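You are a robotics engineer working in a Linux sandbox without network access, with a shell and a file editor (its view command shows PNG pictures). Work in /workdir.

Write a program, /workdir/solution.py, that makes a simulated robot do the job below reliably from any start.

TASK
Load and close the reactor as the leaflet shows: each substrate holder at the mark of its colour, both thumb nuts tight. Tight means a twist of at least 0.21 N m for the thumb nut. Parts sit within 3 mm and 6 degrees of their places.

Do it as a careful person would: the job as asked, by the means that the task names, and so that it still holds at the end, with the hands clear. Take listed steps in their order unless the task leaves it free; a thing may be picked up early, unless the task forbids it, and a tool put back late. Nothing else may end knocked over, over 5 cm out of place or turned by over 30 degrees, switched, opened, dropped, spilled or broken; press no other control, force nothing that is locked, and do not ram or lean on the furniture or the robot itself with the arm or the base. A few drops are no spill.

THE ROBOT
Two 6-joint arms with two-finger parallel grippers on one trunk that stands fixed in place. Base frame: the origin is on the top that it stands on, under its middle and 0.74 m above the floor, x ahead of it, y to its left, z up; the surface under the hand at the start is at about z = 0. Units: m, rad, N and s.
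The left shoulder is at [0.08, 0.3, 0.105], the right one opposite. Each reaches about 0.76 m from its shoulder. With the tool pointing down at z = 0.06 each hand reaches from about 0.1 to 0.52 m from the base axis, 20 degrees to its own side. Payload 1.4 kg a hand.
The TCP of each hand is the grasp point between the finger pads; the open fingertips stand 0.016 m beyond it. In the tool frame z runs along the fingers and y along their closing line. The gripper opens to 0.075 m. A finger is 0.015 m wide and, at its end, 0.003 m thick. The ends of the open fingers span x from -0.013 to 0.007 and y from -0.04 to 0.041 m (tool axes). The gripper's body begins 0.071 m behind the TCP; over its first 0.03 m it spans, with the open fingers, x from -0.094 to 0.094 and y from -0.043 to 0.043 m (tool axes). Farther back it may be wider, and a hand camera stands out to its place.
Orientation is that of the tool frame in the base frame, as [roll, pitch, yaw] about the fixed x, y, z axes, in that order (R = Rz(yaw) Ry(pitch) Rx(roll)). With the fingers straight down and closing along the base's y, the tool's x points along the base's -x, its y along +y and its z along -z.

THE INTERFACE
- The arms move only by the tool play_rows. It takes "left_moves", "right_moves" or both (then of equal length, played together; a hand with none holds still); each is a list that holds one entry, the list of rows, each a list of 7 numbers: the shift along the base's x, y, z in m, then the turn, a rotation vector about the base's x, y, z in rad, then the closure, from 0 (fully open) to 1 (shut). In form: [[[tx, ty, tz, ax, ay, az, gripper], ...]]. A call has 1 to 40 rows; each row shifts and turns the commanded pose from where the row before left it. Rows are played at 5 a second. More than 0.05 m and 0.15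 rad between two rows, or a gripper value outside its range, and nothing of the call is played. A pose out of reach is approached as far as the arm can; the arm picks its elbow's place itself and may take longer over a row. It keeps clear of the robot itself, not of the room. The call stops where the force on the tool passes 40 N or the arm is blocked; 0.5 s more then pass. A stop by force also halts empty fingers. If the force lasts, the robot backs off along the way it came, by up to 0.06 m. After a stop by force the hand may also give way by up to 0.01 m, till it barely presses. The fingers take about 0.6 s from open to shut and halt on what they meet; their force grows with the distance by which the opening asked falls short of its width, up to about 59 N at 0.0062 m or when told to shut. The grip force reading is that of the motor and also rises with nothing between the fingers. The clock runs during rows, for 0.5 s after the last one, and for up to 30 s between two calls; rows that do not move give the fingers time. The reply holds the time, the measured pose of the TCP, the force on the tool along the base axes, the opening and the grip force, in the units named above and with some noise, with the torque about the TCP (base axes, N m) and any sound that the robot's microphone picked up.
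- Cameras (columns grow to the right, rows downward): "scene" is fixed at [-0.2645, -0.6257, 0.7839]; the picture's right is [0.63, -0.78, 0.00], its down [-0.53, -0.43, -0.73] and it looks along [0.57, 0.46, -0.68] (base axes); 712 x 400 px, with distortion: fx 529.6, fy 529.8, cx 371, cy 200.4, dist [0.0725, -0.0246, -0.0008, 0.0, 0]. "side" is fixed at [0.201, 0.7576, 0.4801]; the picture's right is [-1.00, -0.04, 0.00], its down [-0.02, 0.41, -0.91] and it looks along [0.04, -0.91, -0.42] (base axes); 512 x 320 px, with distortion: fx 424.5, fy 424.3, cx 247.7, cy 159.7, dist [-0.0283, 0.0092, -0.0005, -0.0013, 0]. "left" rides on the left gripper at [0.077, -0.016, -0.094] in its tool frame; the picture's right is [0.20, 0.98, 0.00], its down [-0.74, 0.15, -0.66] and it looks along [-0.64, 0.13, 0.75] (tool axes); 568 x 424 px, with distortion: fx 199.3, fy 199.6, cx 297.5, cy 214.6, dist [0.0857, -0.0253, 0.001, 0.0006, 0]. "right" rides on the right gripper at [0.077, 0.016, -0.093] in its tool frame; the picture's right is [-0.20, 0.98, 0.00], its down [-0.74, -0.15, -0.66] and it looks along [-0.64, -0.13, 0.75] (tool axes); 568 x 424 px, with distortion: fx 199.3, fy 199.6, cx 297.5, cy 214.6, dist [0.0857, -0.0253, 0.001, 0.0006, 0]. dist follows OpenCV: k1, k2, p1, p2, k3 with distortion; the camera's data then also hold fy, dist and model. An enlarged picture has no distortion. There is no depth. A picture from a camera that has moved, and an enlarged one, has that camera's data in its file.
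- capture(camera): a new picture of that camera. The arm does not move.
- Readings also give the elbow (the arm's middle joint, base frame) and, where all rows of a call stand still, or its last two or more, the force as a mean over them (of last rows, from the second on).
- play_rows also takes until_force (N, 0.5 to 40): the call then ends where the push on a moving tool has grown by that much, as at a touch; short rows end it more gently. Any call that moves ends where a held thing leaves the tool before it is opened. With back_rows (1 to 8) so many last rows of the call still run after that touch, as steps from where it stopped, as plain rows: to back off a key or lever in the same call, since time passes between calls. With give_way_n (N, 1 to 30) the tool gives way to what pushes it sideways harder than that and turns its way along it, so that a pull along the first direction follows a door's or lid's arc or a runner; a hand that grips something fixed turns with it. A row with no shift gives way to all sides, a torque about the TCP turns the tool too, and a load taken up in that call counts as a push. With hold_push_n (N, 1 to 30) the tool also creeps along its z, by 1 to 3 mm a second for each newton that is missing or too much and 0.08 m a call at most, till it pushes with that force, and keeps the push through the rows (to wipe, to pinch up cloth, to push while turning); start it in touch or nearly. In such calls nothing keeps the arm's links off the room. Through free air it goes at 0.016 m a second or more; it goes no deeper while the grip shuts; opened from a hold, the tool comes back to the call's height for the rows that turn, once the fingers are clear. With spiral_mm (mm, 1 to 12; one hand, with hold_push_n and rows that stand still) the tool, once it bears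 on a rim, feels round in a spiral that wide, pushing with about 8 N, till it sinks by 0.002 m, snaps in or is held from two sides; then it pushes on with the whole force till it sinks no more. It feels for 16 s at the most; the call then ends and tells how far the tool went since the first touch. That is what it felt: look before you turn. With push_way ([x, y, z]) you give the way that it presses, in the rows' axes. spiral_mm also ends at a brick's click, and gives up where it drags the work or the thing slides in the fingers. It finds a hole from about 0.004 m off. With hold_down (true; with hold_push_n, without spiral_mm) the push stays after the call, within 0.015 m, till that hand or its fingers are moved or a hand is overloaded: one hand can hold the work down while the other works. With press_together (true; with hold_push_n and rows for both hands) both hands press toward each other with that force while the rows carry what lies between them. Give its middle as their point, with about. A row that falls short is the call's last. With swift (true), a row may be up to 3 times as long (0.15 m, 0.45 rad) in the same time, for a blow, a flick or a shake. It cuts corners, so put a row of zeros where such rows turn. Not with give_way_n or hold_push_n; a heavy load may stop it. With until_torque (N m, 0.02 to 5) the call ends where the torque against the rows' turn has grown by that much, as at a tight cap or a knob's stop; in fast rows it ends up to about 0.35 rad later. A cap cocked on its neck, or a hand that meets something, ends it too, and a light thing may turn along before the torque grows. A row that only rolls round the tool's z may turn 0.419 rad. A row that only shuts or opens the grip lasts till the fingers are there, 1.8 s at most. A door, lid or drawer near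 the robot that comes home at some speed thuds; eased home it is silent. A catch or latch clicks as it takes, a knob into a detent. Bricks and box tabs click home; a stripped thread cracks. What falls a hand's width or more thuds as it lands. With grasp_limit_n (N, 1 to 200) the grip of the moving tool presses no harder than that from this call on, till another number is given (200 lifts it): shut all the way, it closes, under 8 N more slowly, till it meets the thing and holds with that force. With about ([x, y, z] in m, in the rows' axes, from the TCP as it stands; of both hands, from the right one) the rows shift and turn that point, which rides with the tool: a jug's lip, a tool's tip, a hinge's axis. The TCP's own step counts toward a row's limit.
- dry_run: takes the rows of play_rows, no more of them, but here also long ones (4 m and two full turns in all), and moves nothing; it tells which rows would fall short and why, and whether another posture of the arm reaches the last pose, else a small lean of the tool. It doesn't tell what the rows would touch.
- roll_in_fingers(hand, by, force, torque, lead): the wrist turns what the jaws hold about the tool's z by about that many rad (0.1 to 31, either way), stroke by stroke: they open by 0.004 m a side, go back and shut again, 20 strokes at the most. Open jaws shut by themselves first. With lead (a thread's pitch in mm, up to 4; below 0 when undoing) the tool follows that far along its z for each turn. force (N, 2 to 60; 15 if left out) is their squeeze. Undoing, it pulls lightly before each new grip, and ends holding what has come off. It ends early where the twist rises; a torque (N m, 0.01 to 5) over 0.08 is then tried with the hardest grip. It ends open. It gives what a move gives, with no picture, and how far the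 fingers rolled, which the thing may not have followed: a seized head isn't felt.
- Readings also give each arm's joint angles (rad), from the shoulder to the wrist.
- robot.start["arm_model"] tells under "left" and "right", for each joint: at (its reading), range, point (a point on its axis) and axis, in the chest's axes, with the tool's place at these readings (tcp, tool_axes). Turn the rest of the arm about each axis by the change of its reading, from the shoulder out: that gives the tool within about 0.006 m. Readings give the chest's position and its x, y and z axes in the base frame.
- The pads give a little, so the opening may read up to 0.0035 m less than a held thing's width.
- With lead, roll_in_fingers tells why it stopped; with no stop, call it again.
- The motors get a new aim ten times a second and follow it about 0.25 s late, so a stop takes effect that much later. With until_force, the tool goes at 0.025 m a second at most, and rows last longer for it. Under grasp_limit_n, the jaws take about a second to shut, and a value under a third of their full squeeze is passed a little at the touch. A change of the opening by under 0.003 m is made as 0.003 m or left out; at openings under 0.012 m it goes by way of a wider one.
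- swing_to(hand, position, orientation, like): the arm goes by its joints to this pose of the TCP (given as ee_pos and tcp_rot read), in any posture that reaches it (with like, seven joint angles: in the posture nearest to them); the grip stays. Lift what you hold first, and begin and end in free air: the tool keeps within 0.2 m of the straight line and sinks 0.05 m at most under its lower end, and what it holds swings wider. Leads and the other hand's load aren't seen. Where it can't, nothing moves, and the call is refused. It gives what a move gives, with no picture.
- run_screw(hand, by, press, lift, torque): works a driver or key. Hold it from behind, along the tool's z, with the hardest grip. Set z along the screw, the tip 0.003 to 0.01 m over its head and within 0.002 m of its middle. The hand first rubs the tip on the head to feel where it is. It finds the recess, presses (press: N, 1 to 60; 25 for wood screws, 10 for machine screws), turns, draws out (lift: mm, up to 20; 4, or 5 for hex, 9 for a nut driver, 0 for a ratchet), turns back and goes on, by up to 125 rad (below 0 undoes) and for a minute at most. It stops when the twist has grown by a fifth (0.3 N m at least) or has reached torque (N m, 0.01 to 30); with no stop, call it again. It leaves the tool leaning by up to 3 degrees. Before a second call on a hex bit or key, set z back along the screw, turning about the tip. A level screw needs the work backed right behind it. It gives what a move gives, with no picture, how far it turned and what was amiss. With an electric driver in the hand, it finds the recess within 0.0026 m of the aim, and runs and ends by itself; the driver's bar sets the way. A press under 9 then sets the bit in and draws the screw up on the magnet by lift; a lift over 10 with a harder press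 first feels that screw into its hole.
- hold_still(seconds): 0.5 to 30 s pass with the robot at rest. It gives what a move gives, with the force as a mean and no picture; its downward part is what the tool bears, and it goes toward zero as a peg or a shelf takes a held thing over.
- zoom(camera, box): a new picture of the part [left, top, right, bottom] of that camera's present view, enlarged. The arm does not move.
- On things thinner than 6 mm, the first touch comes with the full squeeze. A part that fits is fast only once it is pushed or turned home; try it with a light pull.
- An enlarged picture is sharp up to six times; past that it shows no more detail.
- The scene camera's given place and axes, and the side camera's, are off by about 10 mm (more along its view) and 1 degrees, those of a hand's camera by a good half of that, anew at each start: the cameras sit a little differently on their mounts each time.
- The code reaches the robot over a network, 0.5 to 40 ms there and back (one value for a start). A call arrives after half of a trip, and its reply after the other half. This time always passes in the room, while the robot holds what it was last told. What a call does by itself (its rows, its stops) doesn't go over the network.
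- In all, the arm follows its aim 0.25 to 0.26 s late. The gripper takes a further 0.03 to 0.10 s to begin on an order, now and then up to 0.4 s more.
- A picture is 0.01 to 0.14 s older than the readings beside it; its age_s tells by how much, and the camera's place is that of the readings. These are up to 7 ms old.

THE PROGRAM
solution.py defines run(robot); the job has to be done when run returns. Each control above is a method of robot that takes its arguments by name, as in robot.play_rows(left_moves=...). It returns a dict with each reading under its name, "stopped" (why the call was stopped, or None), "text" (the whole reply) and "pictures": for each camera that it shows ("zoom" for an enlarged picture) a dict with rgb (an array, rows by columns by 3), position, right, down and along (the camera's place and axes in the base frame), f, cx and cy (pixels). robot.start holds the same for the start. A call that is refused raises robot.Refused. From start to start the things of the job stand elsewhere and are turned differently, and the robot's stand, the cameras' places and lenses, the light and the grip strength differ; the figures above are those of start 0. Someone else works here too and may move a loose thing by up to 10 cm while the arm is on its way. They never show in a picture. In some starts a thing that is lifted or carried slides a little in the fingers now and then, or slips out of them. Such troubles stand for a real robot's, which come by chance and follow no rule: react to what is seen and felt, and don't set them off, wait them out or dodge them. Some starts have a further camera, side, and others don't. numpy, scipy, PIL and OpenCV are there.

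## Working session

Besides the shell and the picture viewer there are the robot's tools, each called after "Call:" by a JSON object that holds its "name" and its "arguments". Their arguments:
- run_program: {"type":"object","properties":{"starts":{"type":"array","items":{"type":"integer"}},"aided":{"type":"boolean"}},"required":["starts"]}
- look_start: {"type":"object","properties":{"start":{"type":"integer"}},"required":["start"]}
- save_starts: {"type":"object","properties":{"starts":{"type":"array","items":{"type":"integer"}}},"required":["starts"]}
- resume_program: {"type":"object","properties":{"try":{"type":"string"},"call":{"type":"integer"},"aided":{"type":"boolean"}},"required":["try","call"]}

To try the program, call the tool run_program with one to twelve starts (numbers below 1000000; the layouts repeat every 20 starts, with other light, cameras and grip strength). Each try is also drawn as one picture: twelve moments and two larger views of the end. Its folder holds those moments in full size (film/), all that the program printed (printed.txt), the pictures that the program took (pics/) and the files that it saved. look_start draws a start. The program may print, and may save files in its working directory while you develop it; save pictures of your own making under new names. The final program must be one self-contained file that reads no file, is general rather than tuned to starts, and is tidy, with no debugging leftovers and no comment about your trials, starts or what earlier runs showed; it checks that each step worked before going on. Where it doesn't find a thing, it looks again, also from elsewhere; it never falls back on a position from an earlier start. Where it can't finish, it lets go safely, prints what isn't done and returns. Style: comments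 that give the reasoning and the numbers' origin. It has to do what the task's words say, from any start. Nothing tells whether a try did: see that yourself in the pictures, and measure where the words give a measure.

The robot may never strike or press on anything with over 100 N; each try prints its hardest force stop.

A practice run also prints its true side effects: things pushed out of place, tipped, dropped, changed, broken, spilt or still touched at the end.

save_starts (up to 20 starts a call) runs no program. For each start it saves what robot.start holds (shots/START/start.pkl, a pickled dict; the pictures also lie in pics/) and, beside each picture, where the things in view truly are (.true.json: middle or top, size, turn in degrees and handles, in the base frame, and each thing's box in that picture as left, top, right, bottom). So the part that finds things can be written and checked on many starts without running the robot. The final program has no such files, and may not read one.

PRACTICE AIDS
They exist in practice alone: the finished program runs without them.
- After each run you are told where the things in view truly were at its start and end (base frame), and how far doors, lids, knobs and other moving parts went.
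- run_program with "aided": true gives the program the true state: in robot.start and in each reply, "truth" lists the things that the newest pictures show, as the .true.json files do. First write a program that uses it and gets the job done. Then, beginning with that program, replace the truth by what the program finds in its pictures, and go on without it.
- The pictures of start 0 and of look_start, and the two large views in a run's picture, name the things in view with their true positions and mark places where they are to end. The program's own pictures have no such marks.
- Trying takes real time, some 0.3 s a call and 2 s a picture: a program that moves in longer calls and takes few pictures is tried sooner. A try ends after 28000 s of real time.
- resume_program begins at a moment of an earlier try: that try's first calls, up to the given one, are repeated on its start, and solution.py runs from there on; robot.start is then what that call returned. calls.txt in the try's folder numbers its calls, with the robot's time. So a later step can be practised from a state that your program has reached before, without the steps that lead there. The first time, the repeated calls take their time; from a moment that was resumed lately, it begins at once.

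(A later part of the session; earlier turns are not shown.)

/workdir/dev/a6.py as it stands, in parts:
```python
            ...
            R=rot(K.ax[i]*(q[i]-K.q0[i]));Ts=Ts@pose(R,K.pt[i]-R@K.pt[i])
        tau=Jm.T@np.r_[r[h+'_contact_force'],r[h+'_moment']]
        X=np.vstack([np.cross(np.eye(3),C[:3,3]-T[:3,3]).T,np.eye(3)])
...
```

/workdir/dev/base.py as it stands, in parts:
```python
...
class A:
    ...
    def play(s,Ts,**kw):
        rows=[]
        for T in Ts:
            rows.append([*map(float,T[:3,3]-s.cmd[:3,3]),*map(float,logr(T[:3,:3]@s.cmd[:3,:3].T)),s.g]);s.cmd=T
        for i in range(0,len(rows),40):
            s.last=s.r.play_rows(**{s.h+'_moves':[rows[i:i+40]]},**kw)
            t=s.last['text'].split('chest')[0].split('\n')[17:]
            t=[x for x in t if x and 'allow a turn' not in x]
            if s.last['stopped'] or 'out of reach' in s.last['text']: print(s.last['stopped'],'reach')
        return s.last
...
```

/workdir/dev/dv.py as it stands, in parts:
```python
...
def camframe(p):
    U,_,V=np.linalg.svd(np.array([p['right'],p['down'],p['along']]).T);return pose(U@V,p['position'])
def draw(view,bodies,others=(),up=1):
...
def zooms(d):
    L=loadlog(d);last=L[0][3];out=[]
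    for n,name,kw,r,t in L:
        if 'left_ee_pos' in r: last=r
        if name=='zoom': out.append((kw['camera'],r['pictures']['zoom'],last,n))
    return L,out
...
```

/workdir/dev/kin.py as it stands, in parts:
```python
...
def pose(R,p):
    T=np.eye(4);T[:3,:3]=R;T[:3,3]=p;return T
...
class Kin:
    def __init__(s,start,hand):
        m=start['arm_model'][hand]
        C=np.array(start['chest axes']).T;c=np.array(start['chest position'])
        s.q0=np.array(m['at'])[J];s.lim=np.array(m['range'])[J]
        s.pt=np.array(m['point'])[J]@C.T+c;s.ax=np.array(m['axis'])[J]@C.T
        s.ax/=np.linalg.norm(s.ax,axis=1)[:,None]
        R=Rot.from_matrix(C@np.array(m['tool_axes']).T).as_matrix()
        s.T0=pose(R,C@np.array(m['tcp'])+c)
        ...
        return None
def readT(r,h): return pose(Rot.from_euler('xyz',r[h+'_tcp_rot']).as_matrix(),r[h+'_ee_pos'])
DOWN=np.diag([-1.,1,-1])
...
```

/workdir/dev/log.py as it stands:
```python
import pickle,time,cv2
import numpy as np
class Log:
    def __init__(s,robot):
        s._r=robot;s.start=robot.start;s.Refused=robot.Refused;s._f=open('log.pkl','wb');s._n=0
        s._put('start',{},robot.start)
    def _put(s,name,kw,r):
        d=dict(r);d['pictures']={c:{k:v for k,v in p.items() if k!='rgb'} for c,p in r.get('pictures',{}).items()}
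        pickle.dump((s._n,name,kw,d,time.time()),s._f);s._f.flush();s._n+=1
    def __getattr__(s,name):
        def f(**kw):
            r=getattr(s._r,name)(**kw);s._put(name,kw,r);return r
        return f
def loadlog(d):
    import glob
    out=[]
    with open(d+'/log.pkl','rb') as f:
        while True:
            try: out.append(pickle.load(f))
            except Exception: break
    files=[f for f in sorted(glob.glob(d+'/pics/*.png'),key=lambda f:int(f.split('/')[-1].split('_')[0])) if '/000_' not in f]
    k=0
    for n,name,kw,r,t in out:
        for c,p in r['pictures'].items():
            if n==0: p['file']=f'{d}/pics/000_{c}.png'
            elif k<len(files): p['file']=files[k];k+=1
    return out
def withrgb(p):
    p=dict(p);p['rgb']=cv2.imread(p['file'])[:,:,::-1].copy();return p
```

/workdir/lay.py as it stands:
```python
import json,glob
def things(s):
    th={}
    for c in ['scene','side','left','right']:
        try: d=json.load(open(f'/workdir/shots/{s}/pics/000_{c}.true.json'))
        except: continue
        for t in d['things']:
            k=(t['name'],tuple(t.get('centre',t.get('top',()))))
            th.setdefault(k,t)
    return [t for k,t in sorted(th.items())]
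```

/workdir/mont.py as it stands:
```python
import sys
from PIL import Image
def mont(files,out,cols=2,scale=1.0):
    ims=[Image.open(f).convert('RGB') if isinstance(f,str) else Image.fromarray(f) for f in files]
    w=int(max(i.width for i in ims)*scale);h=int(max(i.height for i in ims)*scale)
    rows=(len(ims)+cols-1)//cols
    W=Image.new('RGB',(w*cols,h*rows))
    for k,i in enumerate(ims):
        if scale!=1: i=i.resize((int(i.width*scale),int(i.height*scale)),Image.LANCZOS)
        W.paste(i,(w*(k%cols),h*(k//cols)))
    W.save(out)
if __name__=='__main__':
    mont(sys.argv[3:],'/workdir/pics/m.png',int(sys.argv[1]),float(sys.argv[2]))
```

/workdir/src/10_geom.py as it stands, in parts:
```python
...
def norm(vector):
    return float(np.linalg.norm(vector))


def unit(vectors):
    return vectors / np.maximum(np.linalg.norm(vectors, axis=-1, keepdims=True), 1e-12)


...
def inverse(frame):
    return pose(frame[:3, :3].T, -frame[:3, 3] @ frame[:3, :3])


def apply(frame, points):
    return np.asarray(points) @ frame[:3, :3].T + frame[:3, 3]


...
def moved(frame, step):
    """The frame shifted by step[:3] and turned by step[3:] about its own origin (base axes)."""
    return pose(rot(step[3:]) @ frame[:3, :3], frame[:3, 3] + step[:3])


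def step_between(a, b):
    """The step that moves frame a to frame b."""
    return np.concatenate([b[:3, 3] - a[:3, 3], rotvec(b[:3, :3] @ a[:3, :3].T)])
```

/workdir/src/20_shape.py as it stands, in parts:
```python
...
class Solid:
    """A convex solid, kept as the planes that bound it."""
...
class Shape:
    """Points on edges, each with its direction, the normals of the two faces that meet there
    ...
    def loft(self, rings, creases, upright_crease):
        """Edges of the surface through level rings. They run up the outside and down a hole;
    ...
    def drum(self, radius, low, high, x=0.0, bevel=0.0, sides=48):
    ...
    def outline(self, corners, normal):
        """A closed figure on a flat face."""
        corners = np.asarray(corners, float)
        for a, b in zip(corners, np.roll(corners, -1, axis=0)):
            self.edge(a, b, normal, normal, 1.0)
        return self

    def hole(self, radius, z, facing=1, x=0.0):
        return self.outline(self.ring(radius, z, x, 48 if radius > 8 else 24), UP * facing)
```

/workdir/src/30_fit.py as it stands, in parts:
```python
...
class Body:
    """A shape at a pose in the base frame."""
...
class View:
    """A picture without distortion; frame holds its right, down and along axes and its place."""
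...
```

View /workdir/pics/m.png

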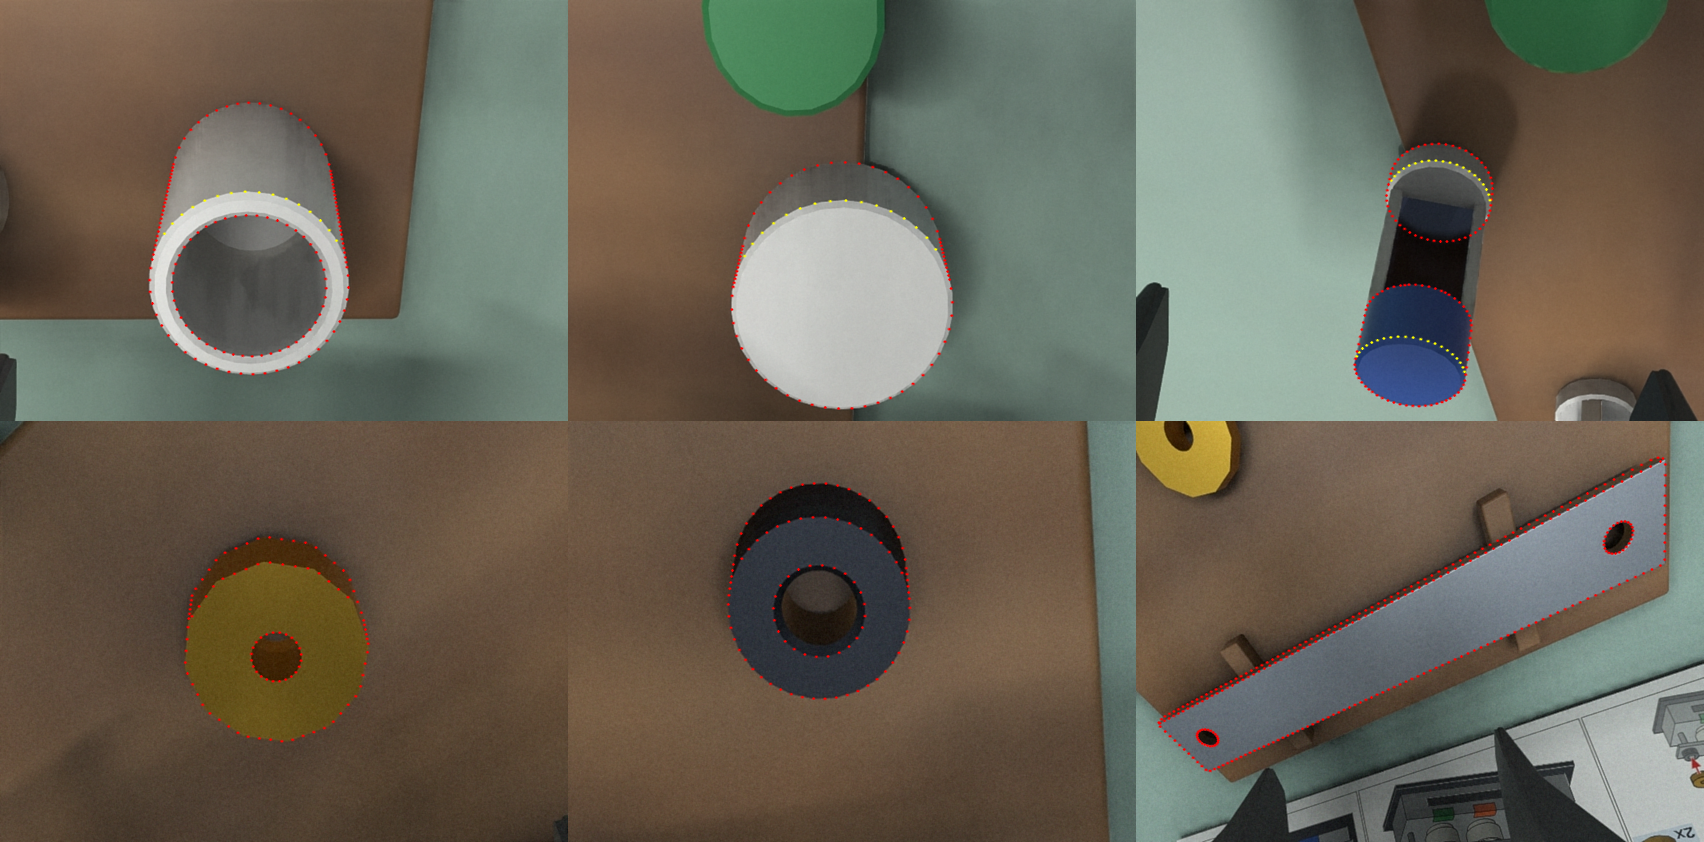

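```bash
cd /workdir
cat > src/25_models.py <<'E'
# All sizes were measured with the hand cameras. The block's frame lies on the table under its
# middle, with x through the bores and the colour marks on its -y side.
BLOCK_TOP = 56.2 * MM
STUD_TOP = 116 * MM
BORES = (-56 * MM, 0.0, 56 * MM)
STUDS = (-98 * MM, 98 * MM)
MARK_Y = -29.5 * MM
BOARD_TOP = 8 * MM
COLOURS = ('blue', 'orange', 'green')


def block_shape():
    top = BLOCK_TOP / MM
    shape = Shape(3).box(120, 50, 0, 10.2, crease=0.3).box(110.1, 35.2, 10.2, top)
    for x in np.array(BORES) / MM:
        shape.hole(18.35, top, x=x)
        shape.outline([(x - 14, -35.2, top), (x + 14, -35.2, top), (x + 14, -24, top),
                       (x - 14, -24, top)], UP)
    for x in np.array(STUDS) / MM:
        shape.drum(4, top - 0.8, STUD_TOP / MM, x, bevel=0.8, sides=24)
    return shape


BLOCK = block_shape()

# A part's frame lies in its middle, with z pointing up once it is in the reactor.
SHAPES = {
    'liner': Shape(2.5).drum(18, -26, 26, bevel=1.2).hole(14, 26),
    'holder': Shape(2).drum(13, -30, -24, bevel=0.8).drum(11.9, 14, 30, bevel=0.8),
    'lid': Shape(2.5).drum(22, -12.5, 12.5, bevel=0.9),
    'bar': Shape(3).box(113.8, 16.9, -3.3, 3.3).hole(5.1, 3.5, x=-98).hole(5.1, 3.5, x=98),
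    'spring': Shape(1.5).drum(11, -6, 6).hole(5.6, 6).hole(5.6, -6, facing=-1),
    'nut': Shape(1.5).drum(16, -4, 8.5, sides=12).drum(9, -8.5, -4).hole(4.35, 8.5)
                     .hole(4.35, -8.5, facing=-1),
}

FULL_OPENING = 75 * MM
FINGERTIP = 16 * MM
# Sections of a finger from its root to its tip, in mm and tool axes:
# z, least x, most x, and how far its inner and outer faces lie beyond half the opening.
FINGER = ((-46, -60.6, 7, 3.1, 22.2), (-11, -28.9, 7, 0.8, 7.65), (16, -5, 7, 0, 2.85))


def hand_shape(opening):
    """The fingers' outline, and solids for the fingers, their wings and the rail."""
    shape, half = Shape(1.5), opening / MM / 2
    boxes = [((-90, 8), (-55, 55), (-90, -52))]
    for side in (1, -1):
        rings = []
        for z, back, front, inner, outer in FINGER:
            low, high = sorted((side * (half + inner), side * (half + outer)))
            rings.append([(front, high, z), (back, high, z), (back, low, z), (front, low, z)])
        shape.loft(rings, [None, 0, 0], 0)
        shape.solids += [Solid(np.vstack(pair) * MM) for pair in zip(rings, rings[1:])]
        boxes.append(((-94, 8), (side * (half + 3), side * (half + 27)), (-72, -45)))
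    shape.solids += [Solid(np.array(list(itertools.product(*box))) * MM) for box in boxes]
    return shape


E
cat > src/40_arm.py <<'E'
# ---------------------------------------------------------------------------------------------
# The arms
# ---------------------------------------------------------------------------------------------

class Trouble(Exception):
    """A step did not work; the caller looks again and tries anew."""


class Halted(Trouble):
    """The robot ended a move before its last row."""


def turns_about(axis, point, angles):
    """Frames (one for each angle) that turn about base axis 0, 1 or 2 through a point."""
    i, j = (axis + 1) % 3, (axis + 2) % 3
    frames = np.tile(np.eye(4), np.shape(angles) + (1, 1))
    frames[..., i, i] = frames[..., j, j] = np.cos(angles)
    frames[..., j, i] = np.sin(angles)
    frames[..., i, j] = -frames[..., j, i]
    frames[..., :3, 3] = point - frames[..., :3, :3] @ point
    return frames


def spread(frames, points):
    """The points (n x 3) as carried by each of the frames."""
    return np.asarray(points) @ np.swapaxes(frames[..., :3, :3], -1, -2) + frames[..., None, :3, 3]


def squared_up(axes):
    """The rotation matrix nearest to three rounded axes."""
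    u, _, v = np.linalg.svd(np.array(axes, float).T)
    return u @ v


class Linkage:
    """Kinematics of an arm as its motors read it. All methods also take stacks of poses."""

    JOINTS = [0, 1, 3, 4, 5, 6]  # the third of the seven readings is a dummy
    # In this posture the joints' axes lie along the base's z, y, y, y, x and z.
    SQUARE = np.array([0, 0, 1, 1, 1, 0]) * math.pi / 2
    AXES = (2, 1, 1, 1, 0, 2)

    def __init__(self, start, name):
        model = start['arm_model'][name]
        at, points, axes, self.range = (np.array(model[key], float)[self.JOINTS]
                                        for key in ('at', 'point', 'axis', 'range'))
        frame = pose(squared_up(start['chest axes']), start['chest position'])
        self.points, self.signs = np.zeros((6, 3)), np.zeros(6)
        for i in range(6):
            self.points[i] = apply(frame, points[i])
            self.signs[i] = np.sign((frame[:3, :3] @ axes[i])[self.AXES[i]])
            turn = rot(unit(axes[i]) * (self.SQUARE[i] - at[i]))
            frame = frame @ pose(turn, points[i] - turn @ points[i])
        self.square_tool = frame @ pose(squared_up(model['tool_axes']), model['tcp'])
        self.wrist = np.append(self.points[5, :2], self.points[4, 2])  # where the last two axes meet

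    def links(self, joints):
        angles = (joints - self.SQUARE) * self.signs
        turns = (turns_about(self.AXES[i], self.points[i], angles[..., i]) for i in range(6))
        return list(itertools.accumulate(turns, np.matmul))

    def forward(self, joints):
        return self.links(joints)[-1] @ self.square_tool

    def backward(self, tools):
        """Joint angles with the elbow up; not a number where the arm is too short."""
        motion = tools @ inverse(self.square_tool)
        wrist = spread(motion, [self.wrist])[..., 0, :] - self.points[0]
        swing = np.arctan2(wrist[..., 1], wrist[..., 0])
        motion = turns_about(2, self.points[0], -swing) @ motion
        pitch = np.arctan2(motion[..., 0, 2], motion[..., 2, 2])
        tilt = -np.arcsin(np.clip(motion[..., 1, 2], -1, 1))
        roll = np.arctan2(motion[..., 1, 0], motion[..., 1, 1])

        def flat(point):  # in the arm's plane, a turn about y multiplies z + ix by exp(i angle)
            return point[..., 2] + 1j * point[..., 0]

        shoulder, elbow, cuff = flat(self.points[1:4])
        upper, lower = elbow - shoulder, cuff - elbow
        aim = (flat(spread(motion, [self.wrist])[..., 0, :]) - shoulder
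               - (flat(self.wrist) - cuff) * np.exp(1j * pitch))
        cosine = (abs(aim) ** 2 - abs(upper) ** 2 - abs(lower) ** 2) / abs(2 * upper * lower)
        bend = np.arccos(np.clip(cosine, -1, 1)) - np.angle(lower / upper)
        lift = np.angle(aim / (upper + lower * np.exp(1j * bend)))
        angles = np.stack([swing, lift, bend, pitch - lift - bend, tilt, roll], -1)
        return np.where(np.abs(cosine)[..., None] < 1, angles * self.signs + self.SQUARE, np.nan)

    def rates(self, joints, point):
        """Shift of a point on the hand, and the hand's turn, per radian of each joint (6 x 6)."""
        columns = []
        for i, link in enumerate(self.links(joints)):
            axis = link[:3, self.AXES[i]] * self.signs[i]
            columns.append(np.append(np.cross(axis, point - apply(link, self.points[i])), axis))
        return np.array(columns).T

    def spare(self, joints):
        """How far the joint nearest to an end of its range is from it."""
        spare = np.minimum(joints - self.range[:, 0], self.range[:, 1] - joints)
        spare[..., [2, 4]] -= 0.25  # these two end where the arm loses a degree of freedom
        return np.nan_to_num(spare.min(-1), nan=-1.0)


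class Arm:
    """One arm with its hand and camera. Poses given to it and by it are true ones: its readings
    are corrected by 18 errors (a zero for each joint, a step of the base, a step of the tool)."""

    ERROR_SPREAD = np.repeat([0.025, 0.05, 8 * MM, 0.006, 1 * MM, 0.005], 3)
    # Friction holds a joint until its command leads by this much (rad), going up or going down.
    LEAD_UP = np.array([5, 9, 11, 8, 9, 7]) * 0.001
    LEAD_DOWN = np.array([5, 15, 11, 10, 9, 7]) * -0.001

    def __init__(self, robot, name):
        self.robot, self.name = robot, name
        self.side = 1 if name == 'left' else -1
        self.linkage = Linkage(robot.start, name)
        self.errors = np.zeros(18)
        self.closure = 0.0
        self.take_readings(robot.start)
        self.command = self.joints
        self.nominal_mount = inverse(self.read_tool) @ self.camera_as_read(robot.start['pictures'][name])
        self.mount = self.nominal_mount

    @staticmethod
    def camera_as_read(picture):
        return pose(squared_up([picture[key] for key in ('right', 'down', 'along')]), picture['position'])

    def take_readings(self, reply):
        roll, pitch, yaw = reply[self.name + '_tcp_rot']
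        self.read_tool = pose(rot(UP * yaw) @ rot(EY * pitch) @ rot(EX * roll), reply[self.name + '_ee_pos'])
        self.joints = self.linkage.backward(self.read_tool)
        self.opening = reply[self.name + '_width']
        self.force = np.array(reply[self.name + '_contact_force'])
        self.torque = np.array(reply[self.name + '_moment'])

    def corrections(self):
        return moved(np.eye(4), self.errors[6:12]), moved(np.eye(4), self.errors[12:])

    def tool_at(self, joints):
        base, tip = self.corrections()
        return base @ self.linkage.forward(joints + self.errors[:6]) @ tip

    def joints_for(self, tools):
        base, tip = self.corrections()
        return self.linkage.backward(inverse(base) @ tools @ inverse(tip)) - self.errors[:6]

    def error_rates(self, joints):
        """The camera's step per unit of each error (6 x 18)."""
        tool = self.tool_at(joints)
        axes, camera = tool[:3, :3], (tool @ self.mount)[:3, 3]
        rates = np.zeros((6, 18))
        rates[:, :6] = self.linkage.rates(joints + self.errors[:6], camera - self.errors[6:9])
        rates[:, 6:12], rates[:, 12:] = np.eye(6), np.kron(np.eye(2), axes)
        rates[:3, 9:12] = np.cross(np.eye(3), camera).T
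        rates[:3, 15:] = np.cross(axes.T, camera - tool[:3, 3]).T
        return rates

    @property
    def tool(self):
        return self.tool_at(self.joints)

    def hand(self):
        return Body(hand_shape(max(self.opening, 0.0)), self.tool)

    def balls(self, joints):
        """Centres and radii of balls that enclose the arm: five for its foot and upper arm,
        five for the forearm and wrist, five for the hand and its camera."""
        links, points = self.linkage.links(joints + self.errors[:6]), self.linkage.points
        centres = [spread(links[0], points[:1]), spread(links[1], np.linspace(points[1], points[2], 4)),
                   spread(links[2], np.linspace(points[2], points[3], 5)[1:]),
                   spread(links[3], [points[4] + 0.015 * EX]),
                   spread(links[5] @ self.linkage.square_tool,
                          [(-0.044, 0, -0.165), (-0.044, 0, -0.115), (-0.044, 0, -0.062),
                           (-0.008, 0, -0.012), self.mount[:3, 3] + [0.006, 0, -0.007]])]
        radii = [0.06, 0.055, 0.04, 0.04, 0.06, 0.045, 0.045, 0.045, 0.05, 0.05, 0.045, 0.045, 0.075, 0.04, 0.025]
        return np.concatenate(centres, axis=-2) + self.errors[6:9], np.array(radii)

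    def play(self, commands, **options):
        """Command the joint angles in turn, one a row."""
        commands = np.array(commands)
        if (self.linkage.spare(commands) <= 0).any():
            raise Trouble(f'the {self.name} arm cannot reach there')
        for first in range(0, len(commands), 40):
            batch = commands[first:first + 40]
            tools = self.linkage.forward(np.vstack([self.command, batch]))
            rows = [step_between(a, b).tolist() + [self.closure] for a, b in zip(tools, tools[1:])]
            reply = self.robot.play_rows(**{self.name + '_moves': [rows]}, **options)
            self.take_readings(reply)
            self.command = batch[-1]
            if reply['stopped'] or 'out of reach' in reply['text']:
                self.command = self.joints
                raise Halted(f"the {self.name} arm stopped: {reply['stopped'] or 'out of reach'}")
        return reply

    def follow(self, waypoints, pace=0.035):
        """Go through the joint angles at up to pace metres a row, easing in and out."""
        corners = [self.command] + list(waypoints)
        path = np.vstack([np.linspace(a, b, 20) for a, b in zip(corners, corners[1:])])
        tools = self.linkage.forward(path)
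        steps = np.array([step_between(a, b) for a, b in zip(tools, tools[1:])])
        # A row may turn by 0.15 rad at the most.
        rows = np.maximum(np.linalg.norm(steps[:, :3], axis=1) / pace,
                          np.linalg.norm(steps[:, 3:], axis=1) / 0.135)
        done = np.append(0, np.cumsum(rows + 1e-9))
        shares = np.cumsum([0.4] + [1] * max(0, math.ceil(done[-1] - 1.2)) + [0.6, 0.2])
        self.play(np.array([np.interp(shares / shares[-1] * done[-1], done, joint) for joint in path.T]).T)

    def look(self, points=None, margin=0.0):
        """A view from the hand's camera, enlarged to the points and margin metres around them."""
        whole = self.robot.start['pictures'][self.name]
        size = np.array(whole['rgb'].shape[1::-1])
        low, high = np.zeros(2), size
        if points is not None:
            local = apply(inverse(self.tool @ self.mount), points)
            local[:, 2] = np.maximum(local[:, 2], 0.03)
            flat = np.clip(local[:, :2] / local[:, 2:], -1.5, 1.5)
            square = (flat ** 2).sum(1, keepdims=True)
            bulge = 1 + whole['dist'][0] * square + whole['dist'][1] * square ** 2
            pixels = whole['f'] * flat * bulge + [whole['cx'], whole['cy']]
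            around = whole['f'] * margin * np.sqrt(1 + square) / local[:, 2:]
            low, high = np.maximum((pixels - around).min(0), 0), np.minimum((pixels + around).max(0), size)
            half = np.maximum(high - low, size / 6) / 2  # past six times there is no more detail
            middle = np.clip((low + high) / 2, half, size - half)
            low, high = middle - half, middle + half
        box = [int(round(edge)) for edge in (*low, *high)]
        picture = self.robot.zoom(camera=self.name, box=box)['pictures']['zoom']
        # Soft joints creep at rest, so the camera's place is the freshest reading there is.
        self.joints = self.linkage.backward(self.camera_as_read(picture) @ inverse(self.nominal_mount))
        view = View(picture, self.tool @ self.mount)
        view.hand = self.hand()
        return view


E
cat > dev/t1.py <<'E'
from dv import *
import kin
L,Z=zooms('runs/004_start3')
class R: start=L[0][3]
for h in('left','right'):
    a=Arm(R,h);E=[]
    for hh,p,r,n in Z:
        if hh!=h: continue
        a.take_readings(r);E.append(np.r_[a.joints-np.array(r[h+'_joint angles'])[a.linkage.JOINTS],step_between(a.linkage.forward(a.joints),a.read_tool),step_between(a.read_tool@a.mount,camframe(p))])
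    print(np.abs(E).max(0)*1e3)
    q=a.joints;e=np.random.randn(18)*1e-4;C=a.tool@a.mount;Jm=a.error_rates(q);a.errors=e;print((step_between(C,a.tool@a.mount)-Jm@e)*1e6)
print(a.linkage.points,a.linkage.square_tool)
# colours of things relative to the table, in the start pictures
for s in range(20):
    d=pickle.load(open(f'shots/{s}/start.pkl','rb'));o=[]
    for h in('left','right'):
        im=d['pictures'][h]['rgb'][:200].reshape(-1,3).astype(float);m=(im[:,1]>im[:,0]*1.08)&(im[:,1]>im[:,2]*.95)&(im[:,1]>70);o.append(np.median(im[m],0))
    print(s,*o,end=' | ')
E
python3 dev/t1.py
```

```text
[1.39 2.47 4.92 3.23 1.82 2.52 0.05 0.04 0.05 0.   0.   0.   1.55 2.91 1.7  1.58 1.32 2.2 ]
[-0.04  0.05 -0.05  0.01  0.    0.01]
[2.08 2.06 2.33 1.46 3.22 3.61 0.05 0.06 0.05 0.   0.   0.   1.19 0.97 0.46 1.66 1.28 2.21]
[-0.01  0.02  0.    0.   -0.    0.  ]
[[ 0.06 -0.3   0.06]
 [ 0.08 -0.3   0.11]
 [ 0.08 -0.3   0.37]
 [ 0.32 -0.3   0.43]
 [ 0.36 -0.3   0.36]
 [ 0.32 -0.3   0.32]] [[-1.    0.    0.    0.28]
 [ 0.    1.   -0.   -0.3 ]
 [-0.   -0.   -1.    0.19]
 [ 0.    0.    0.    1.  ]]
0 [129. 160. 149.] [134. 157. 143.] | 1 [129. 150. 141.] [146. 180. 176.] | 2 [144. 163. 147.] [124. 141. 130.] | 3 [131. 155. 146.] [137. 159. 149.] | 4 [112. 125. 114.] [132. 165. 162.] | 5 [138. 163. 152.] [142. 163. 149.] | 6 [137. 154. 138.] [149. 168. 147.] | 7 [131. 149. 140.] [148. 161. 147.] | 8 [144. 168. 158.] [151. 176. 164.] | 9 [127. 148. 139.] [162. 184. 171.] | 10 [150. 174. 159.] [133. 153. 143.] | 11 [127. 140. 121.] [166. 185. 162.] | 12 [105. 121. 110.] [146. 166. 148.] | 13 [130. 153. 138.] [128. 150. 136.] | 14 [127. 152. 143.] [110. 128. 119.] | 15 [119. 139. 128.] [146. 175. 165.] | 16 [149. 174. 163.] [132. 154. 143.] | 17 [160. 177. 164.] [128. 146. 138.] | 18 [132.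 158. 149.] [127. 145. 133.] | 19 [123. 143. 134.] [127. 148. 140.] | 
```

```bash
cd /workdir && ls && ls src dev && cat src/10_geom.py src/20_shape.py src/25_models.py
```

```text
dev
lay.py
mont.py
pics
runs
shots
solution.py
src
start0
dev:
a1.py
a10.py
a11.py
a2.py
a3.py
a3b.py
a4.py
a5.py
a6.py
a7.py
a7b.py
a8.py
a9.py
base.py
campose.pkl
campose2.pkl
dv.py
e1.py
e2.py
e3.py
fing.pkl
kin.py
log.py
t1.py

src:
10_geom.py
20_shape.py
25_models.py
30_fit.py
40_arm.py
import itertools
import math

import cv2
import numpy as np
from scipy.spatial import ConvexHull

MM = 0.001
DEG = math.pi / 180
EX, EY, UP = np.eye(3)


# ---------------------------------------------------------------------------------------------
# Rigid motions
# ---------------------------------------------------------------------------------------------

def rot(vector):
    """Rotation matrix of a rotation vector."""
    return cv2.Rodrigues(np.asarray(vector, float))[0]


def rotvec(matrix):
    """Rotation vector of a rotation matrix (OpenCV rounds very small turns to zero)."""
    sine = 0.5 * np.array([matrix[2, 1] - matrix[1, 2], matrix[0, 2] - matrix[2, 0],
                           matrix[1, 0] - matrix[0, 1]])
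    if np.trace(matrix) > 2.9999:
        return sine
    return cv2.Rodrigues(np.ascontiguousarray(matrix))[0].ravel()


def norm(vector):
    return float(np.linalg.norm(vector))


def unit(vectors):
    return vectors / np.maximum(np.linalg.norm(vectors, axis=-1, keepdims=True), 1e-12)


def wrap(angle):
    return (angle + math.pi) % (2 * math.pi) - math.pi


def heading(vector):
    return math.atan2(vector[1], vector[0])


def angle_between(a, b):
    return math.acos(np.clip(unit(a) @ unit(b), -1, 1))


def turn_onto(a, b):
    """The shortest rotation that takes direction a to direction b."""
    axis = np.cross(a, b)
    if norm(axis) < 1e-9:
        axis = np.cross(a, [0.6, 0.8, 0.01])
    return rot(unit(axis) * angle_between(a, b))


def pose(rotation=np.eye(3), at=(0, 0, 0)):
    frame = np.eye(4)
    frame[:3, :3], frame[:3, 3] = rotation, at
    return frame


def inverse(frame):
    return pose(frame[:3, :3].T, -frame[:3, 3] @ frame[:3, :3])


def apply(frame, points):
    return np.asarray(points) @ frame[:3, :3].T + frame[:3, 3]


def shifted(frame, shift):
    return pose(frame[:3, :3], frame[:3, 3] + shift)


def moved(frame, step):
    """The frame shifted by step[:3] and turned by step[3:] about its own origin (base axes)."""
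    return pose(rot(step[3:]) @ frame[:3, :3], frame[:3, 3] + step[:3])


def step_between(a, b):
    """The step that moves frame a to frame b."""
    return np.concatenate([b[:3, 3] - a[:3, 3], rotvec(b[:3, :3] @ a[:3, :3].T)])


# ---------------------------------------------------------------------------------------------
# Shapes: the edges that a camera can see, and convex solids for hiding and collision tests
# ---------------------------------------------------------------------------------------------

class Solid:
    """A convex solid, kept as the planes that bound it."""

    def __init__(self, corners):
        self.corners = np.asarray(corners, float)
        planes = np.unique(ConvexHull(self.corners).equations.round(6), axis=0)
        self.normals, self.offsets = planes[:, :3], planes[:, 3]
        self.middle = (self.corners.min(0) + self.corners.max(0)) / 2
        self.radius = np.linalg.norm(self.corners - self.middle, axis=1).max()

    def distance(self, points):
        """A lower bound of each point's distance; below zero inside."""
        return (points @ self.normals.T + self.offsets).max(1)

    def hides(self, eye, points, grow):
        """Which lines of sight pass through the solid, grown by that much?"""
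        sight = points - eye
        off_line = np.linalg.norm(np.cross(unit(sight), self.middle - eye), axis=1)
        near = off_line < self.radius + 2 * abs(grow)
        if near.any():
            start = self.normals @ eye + self.offsets - grow
            rate = sight[near] @ self.normals.T + 1e-15
            cut = -start / rate
            enter = np.where(rate < 0, cut, 0).max(1)
            leave = np.where(rate > 0, cut, 1).min(1)
            near[near] = np.maximum(enter, 0) < np.minimum(leave, 1)
        return near


class Shape:
    """Points on edges, each with its direction, the normals of the two faces that meet there
    and the weight that it has where both faces show (on the outline it weighs 1).
    The builders take millimetres."""

    def __init__(self, spacing):
        self.spacing = spacing
        self.edges = np.zeros((0, 13))
        self.solids = []

    def edge(self, a, b, normal_1, normal_2, crease):
        count = max(1, round(norm(b - a) / self.spacing))
        points = a + np.outer((np.arange(count) + 0.5) / count, b - a)
        rest = np.concatenate([unit(b - a), normal_1, normal_2, [crease]])
        self.edges = np.vstack([self.edges, np.hstack([points * MM, np.tile(rest, (count, 1))])])

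    def loft(self, rings, creases, upright_crease):
        """Edges of the surface through level rings. They run up the outside and down a hole;
        level faces adjoin the first and the last one."""
        rings = np.asarray(rings, float)
        onward = np.roll(rings, -1, axis=1)
        faces = unit(np.cross(onward[:-1] - rings[:-1], rings[1:] - rings[:-1]))
        level = np.tile(UP * np.sign(rings[-1, 0, 2] - rings[0, 0, 2]), (1, rings.shape[1], 1))
        faces = np.concatenate([-level, faces, level])
        for i, j in np.ndindex(rings.shape[:2]):
            if creases[i] is not None:
                self.edge(rings[i, j], onward[i, j], faces[i, j], faces[i + 1, j], creases[i])
            if i and upright_crease is not None:
                self.edge(rings[i - 1, j], rings[i, j], faces[i, j - 1], faces[i, j], upright_crease)

    @staticmethod
    def ring(radius, z, x, sides):
        angles = (np.arange(sides) + 0.5) * 2 * math.pi / sides
        return np.c_[x + radius * np.cos(angles), radius * np.sin(angles), np.full(sides, z)]

    def drum(self, radius, low, high, x=0.0, bevel=0.0, sides=48):
        if bevel:
            profile = [(radius - bevel, low), (radius, low + bevel),
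                       (radius, high - bevel), (radius - bevel, high)]
            creases = [0, 0.3, 0.3, 0]
        else:
            profile, creases = [(radius, low), (radius, high)], [1, 1]
        self.loft([self.ring(r, z, x, sides) for r, z in profile], creases, 0)
        corners = [self.ring(r, z, x, min(sides, 16)) for r, z in profile]
        self.solids.append(Solid(np.vstack(corners) * MM))
        return self

    def box(self, half_x, half_y, low, high, crease=1.0):
        rings = [[(i * half_x, j * half_y, z) for i, j in ((1, 1), (-1, 1), (-1, -1), (1, -1))]
                 for z in (low, high)]
        self.loft(rings, [crease, crease], crease / 3)
        self.solids.append(Solid(np.vstack(rings) * MM))
        return self

    def outline(self, corners, normal):
        """A closed figure on a flat face."""
        corners = np.asarray(corners, float)
        for a, b in zip(corners, np.roll(corners, -1, axis=0)):
            self.edge(a, b, normal, normal, 1.0)
        return self

    def hole(self, radius, z, facing=1, x=0.0):
        return self.outline(self.ring(radius, z, x, 48 if radius > 8 else 24), UP * facing)


# All sizes were measured with the hand cameras. The block's frame lies on the table under its
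# middle, with x through the bores and the colour marks on its -y side.
BLOCK_TOP = 56.2 * MM
STUD_TOP = 116 * MM
BORES = (-56 * MM, 0.0, 56 * MM)
STUDS = (-98 * MM, 98 * MM)
MARK_Y = -29.5 * MM
BOARD_TOP = 8 * MM
COLOURS = ('blue', 'orange', 'green')


def block_shape():
    top = BLOCK_TOP / MM
    shape = Shape(3).box(120, 50, 0, 10.2, crease=0.3).box(110.1, 35.2, 10.2, top)
    for x in np.array(BORES) / MM:
        shape.hole(18.35, top, x=x)
        shape.outline([(x - 14, -35.2, top), (x + 14, -35.2, top), (x + 14, -24, top),
                       (x - 14, -24, top)], UP)
    for x in np.array(STUDS) / MM:
        shape.drum(4, top - 0.8, STUD_TOP / MM, x, bevel=0.8, sides=24)
    return shape


BLOCK = block_shape()

# A part's frame lies in its middle, with z pointing up once it is in the reactor.
SHAPES = {
    'liner': Shape(2.5).drum(18, -26, 26, bevel=1.2).hole(14, 26),
    'holder': Shape(2).drum(13, -30, -24, bevel=0.8).drum(11.9, 14, 30, bevel=0.8),
    'lid': Shape(2.5).drum(22, -12.5, 12.5, bevel=0.9),
    'bar': Shape(3).box(113.8, 16.9, -3.3, 3.3).hole(5.1, 3.5, x=-98).hole(5.1, 3.5, x=98),
    'spring': Shape(1.5).drum(11, -6, 6).hole(5.6, 6).hole(5.6, -6, facing=-1),
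    'nut': Shape(1.5).drum(16, -4, 8.5, sides=12).drum(9, -8.5, -4).hole(4.35, 8.5)
                     .hole(4.35, -8.5, facing=-1),
}

FULL_OPENING = 75 * MM
FINGERTIP = 16 * MM
# Sections of a finger from its root to its tip, in mm and tool axes:
# z, least x, most x, and how far its inner and outer faces lie beyond half the opening.
FINGER = ((-46, -60.6, 7, 3.1, 22.2), (-11, -28.9, 7, 0.8, 7.65), (16, -5, 7, 0, 2.85))


def hand_shape(opening):
    """The fingers' outline, and solids for the fingers, their wings and the rail."""
    shape, half = Shape(1.5), opening / MM / 2
    boxes = [((-90, 8), (-55, 55), (-90, -52))]
    for side in (1, -1):
        rings = []
        for z, back, front, inner, outer in FINGER:
            low, high = sorted((side * (half + inner), side * (half + outer)))
            rings.append([(front, high, z), (back, high, z), (back, low, z), (front, low, z)])
        shape.loft(rings, [None, 0, 0], 0)
        shape.solids += [Solid(np.vstack(pair) * MM) for pair in zip(rings, rings[1:])]
        boxes.append(((-94, 8), (side * (half + 3), side * (half + 27)), (-72, -45)))
    shape.solids += [Solid(np.array(list(itertools.product(*box))) * MM) for box in boxes]
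    return shape
```

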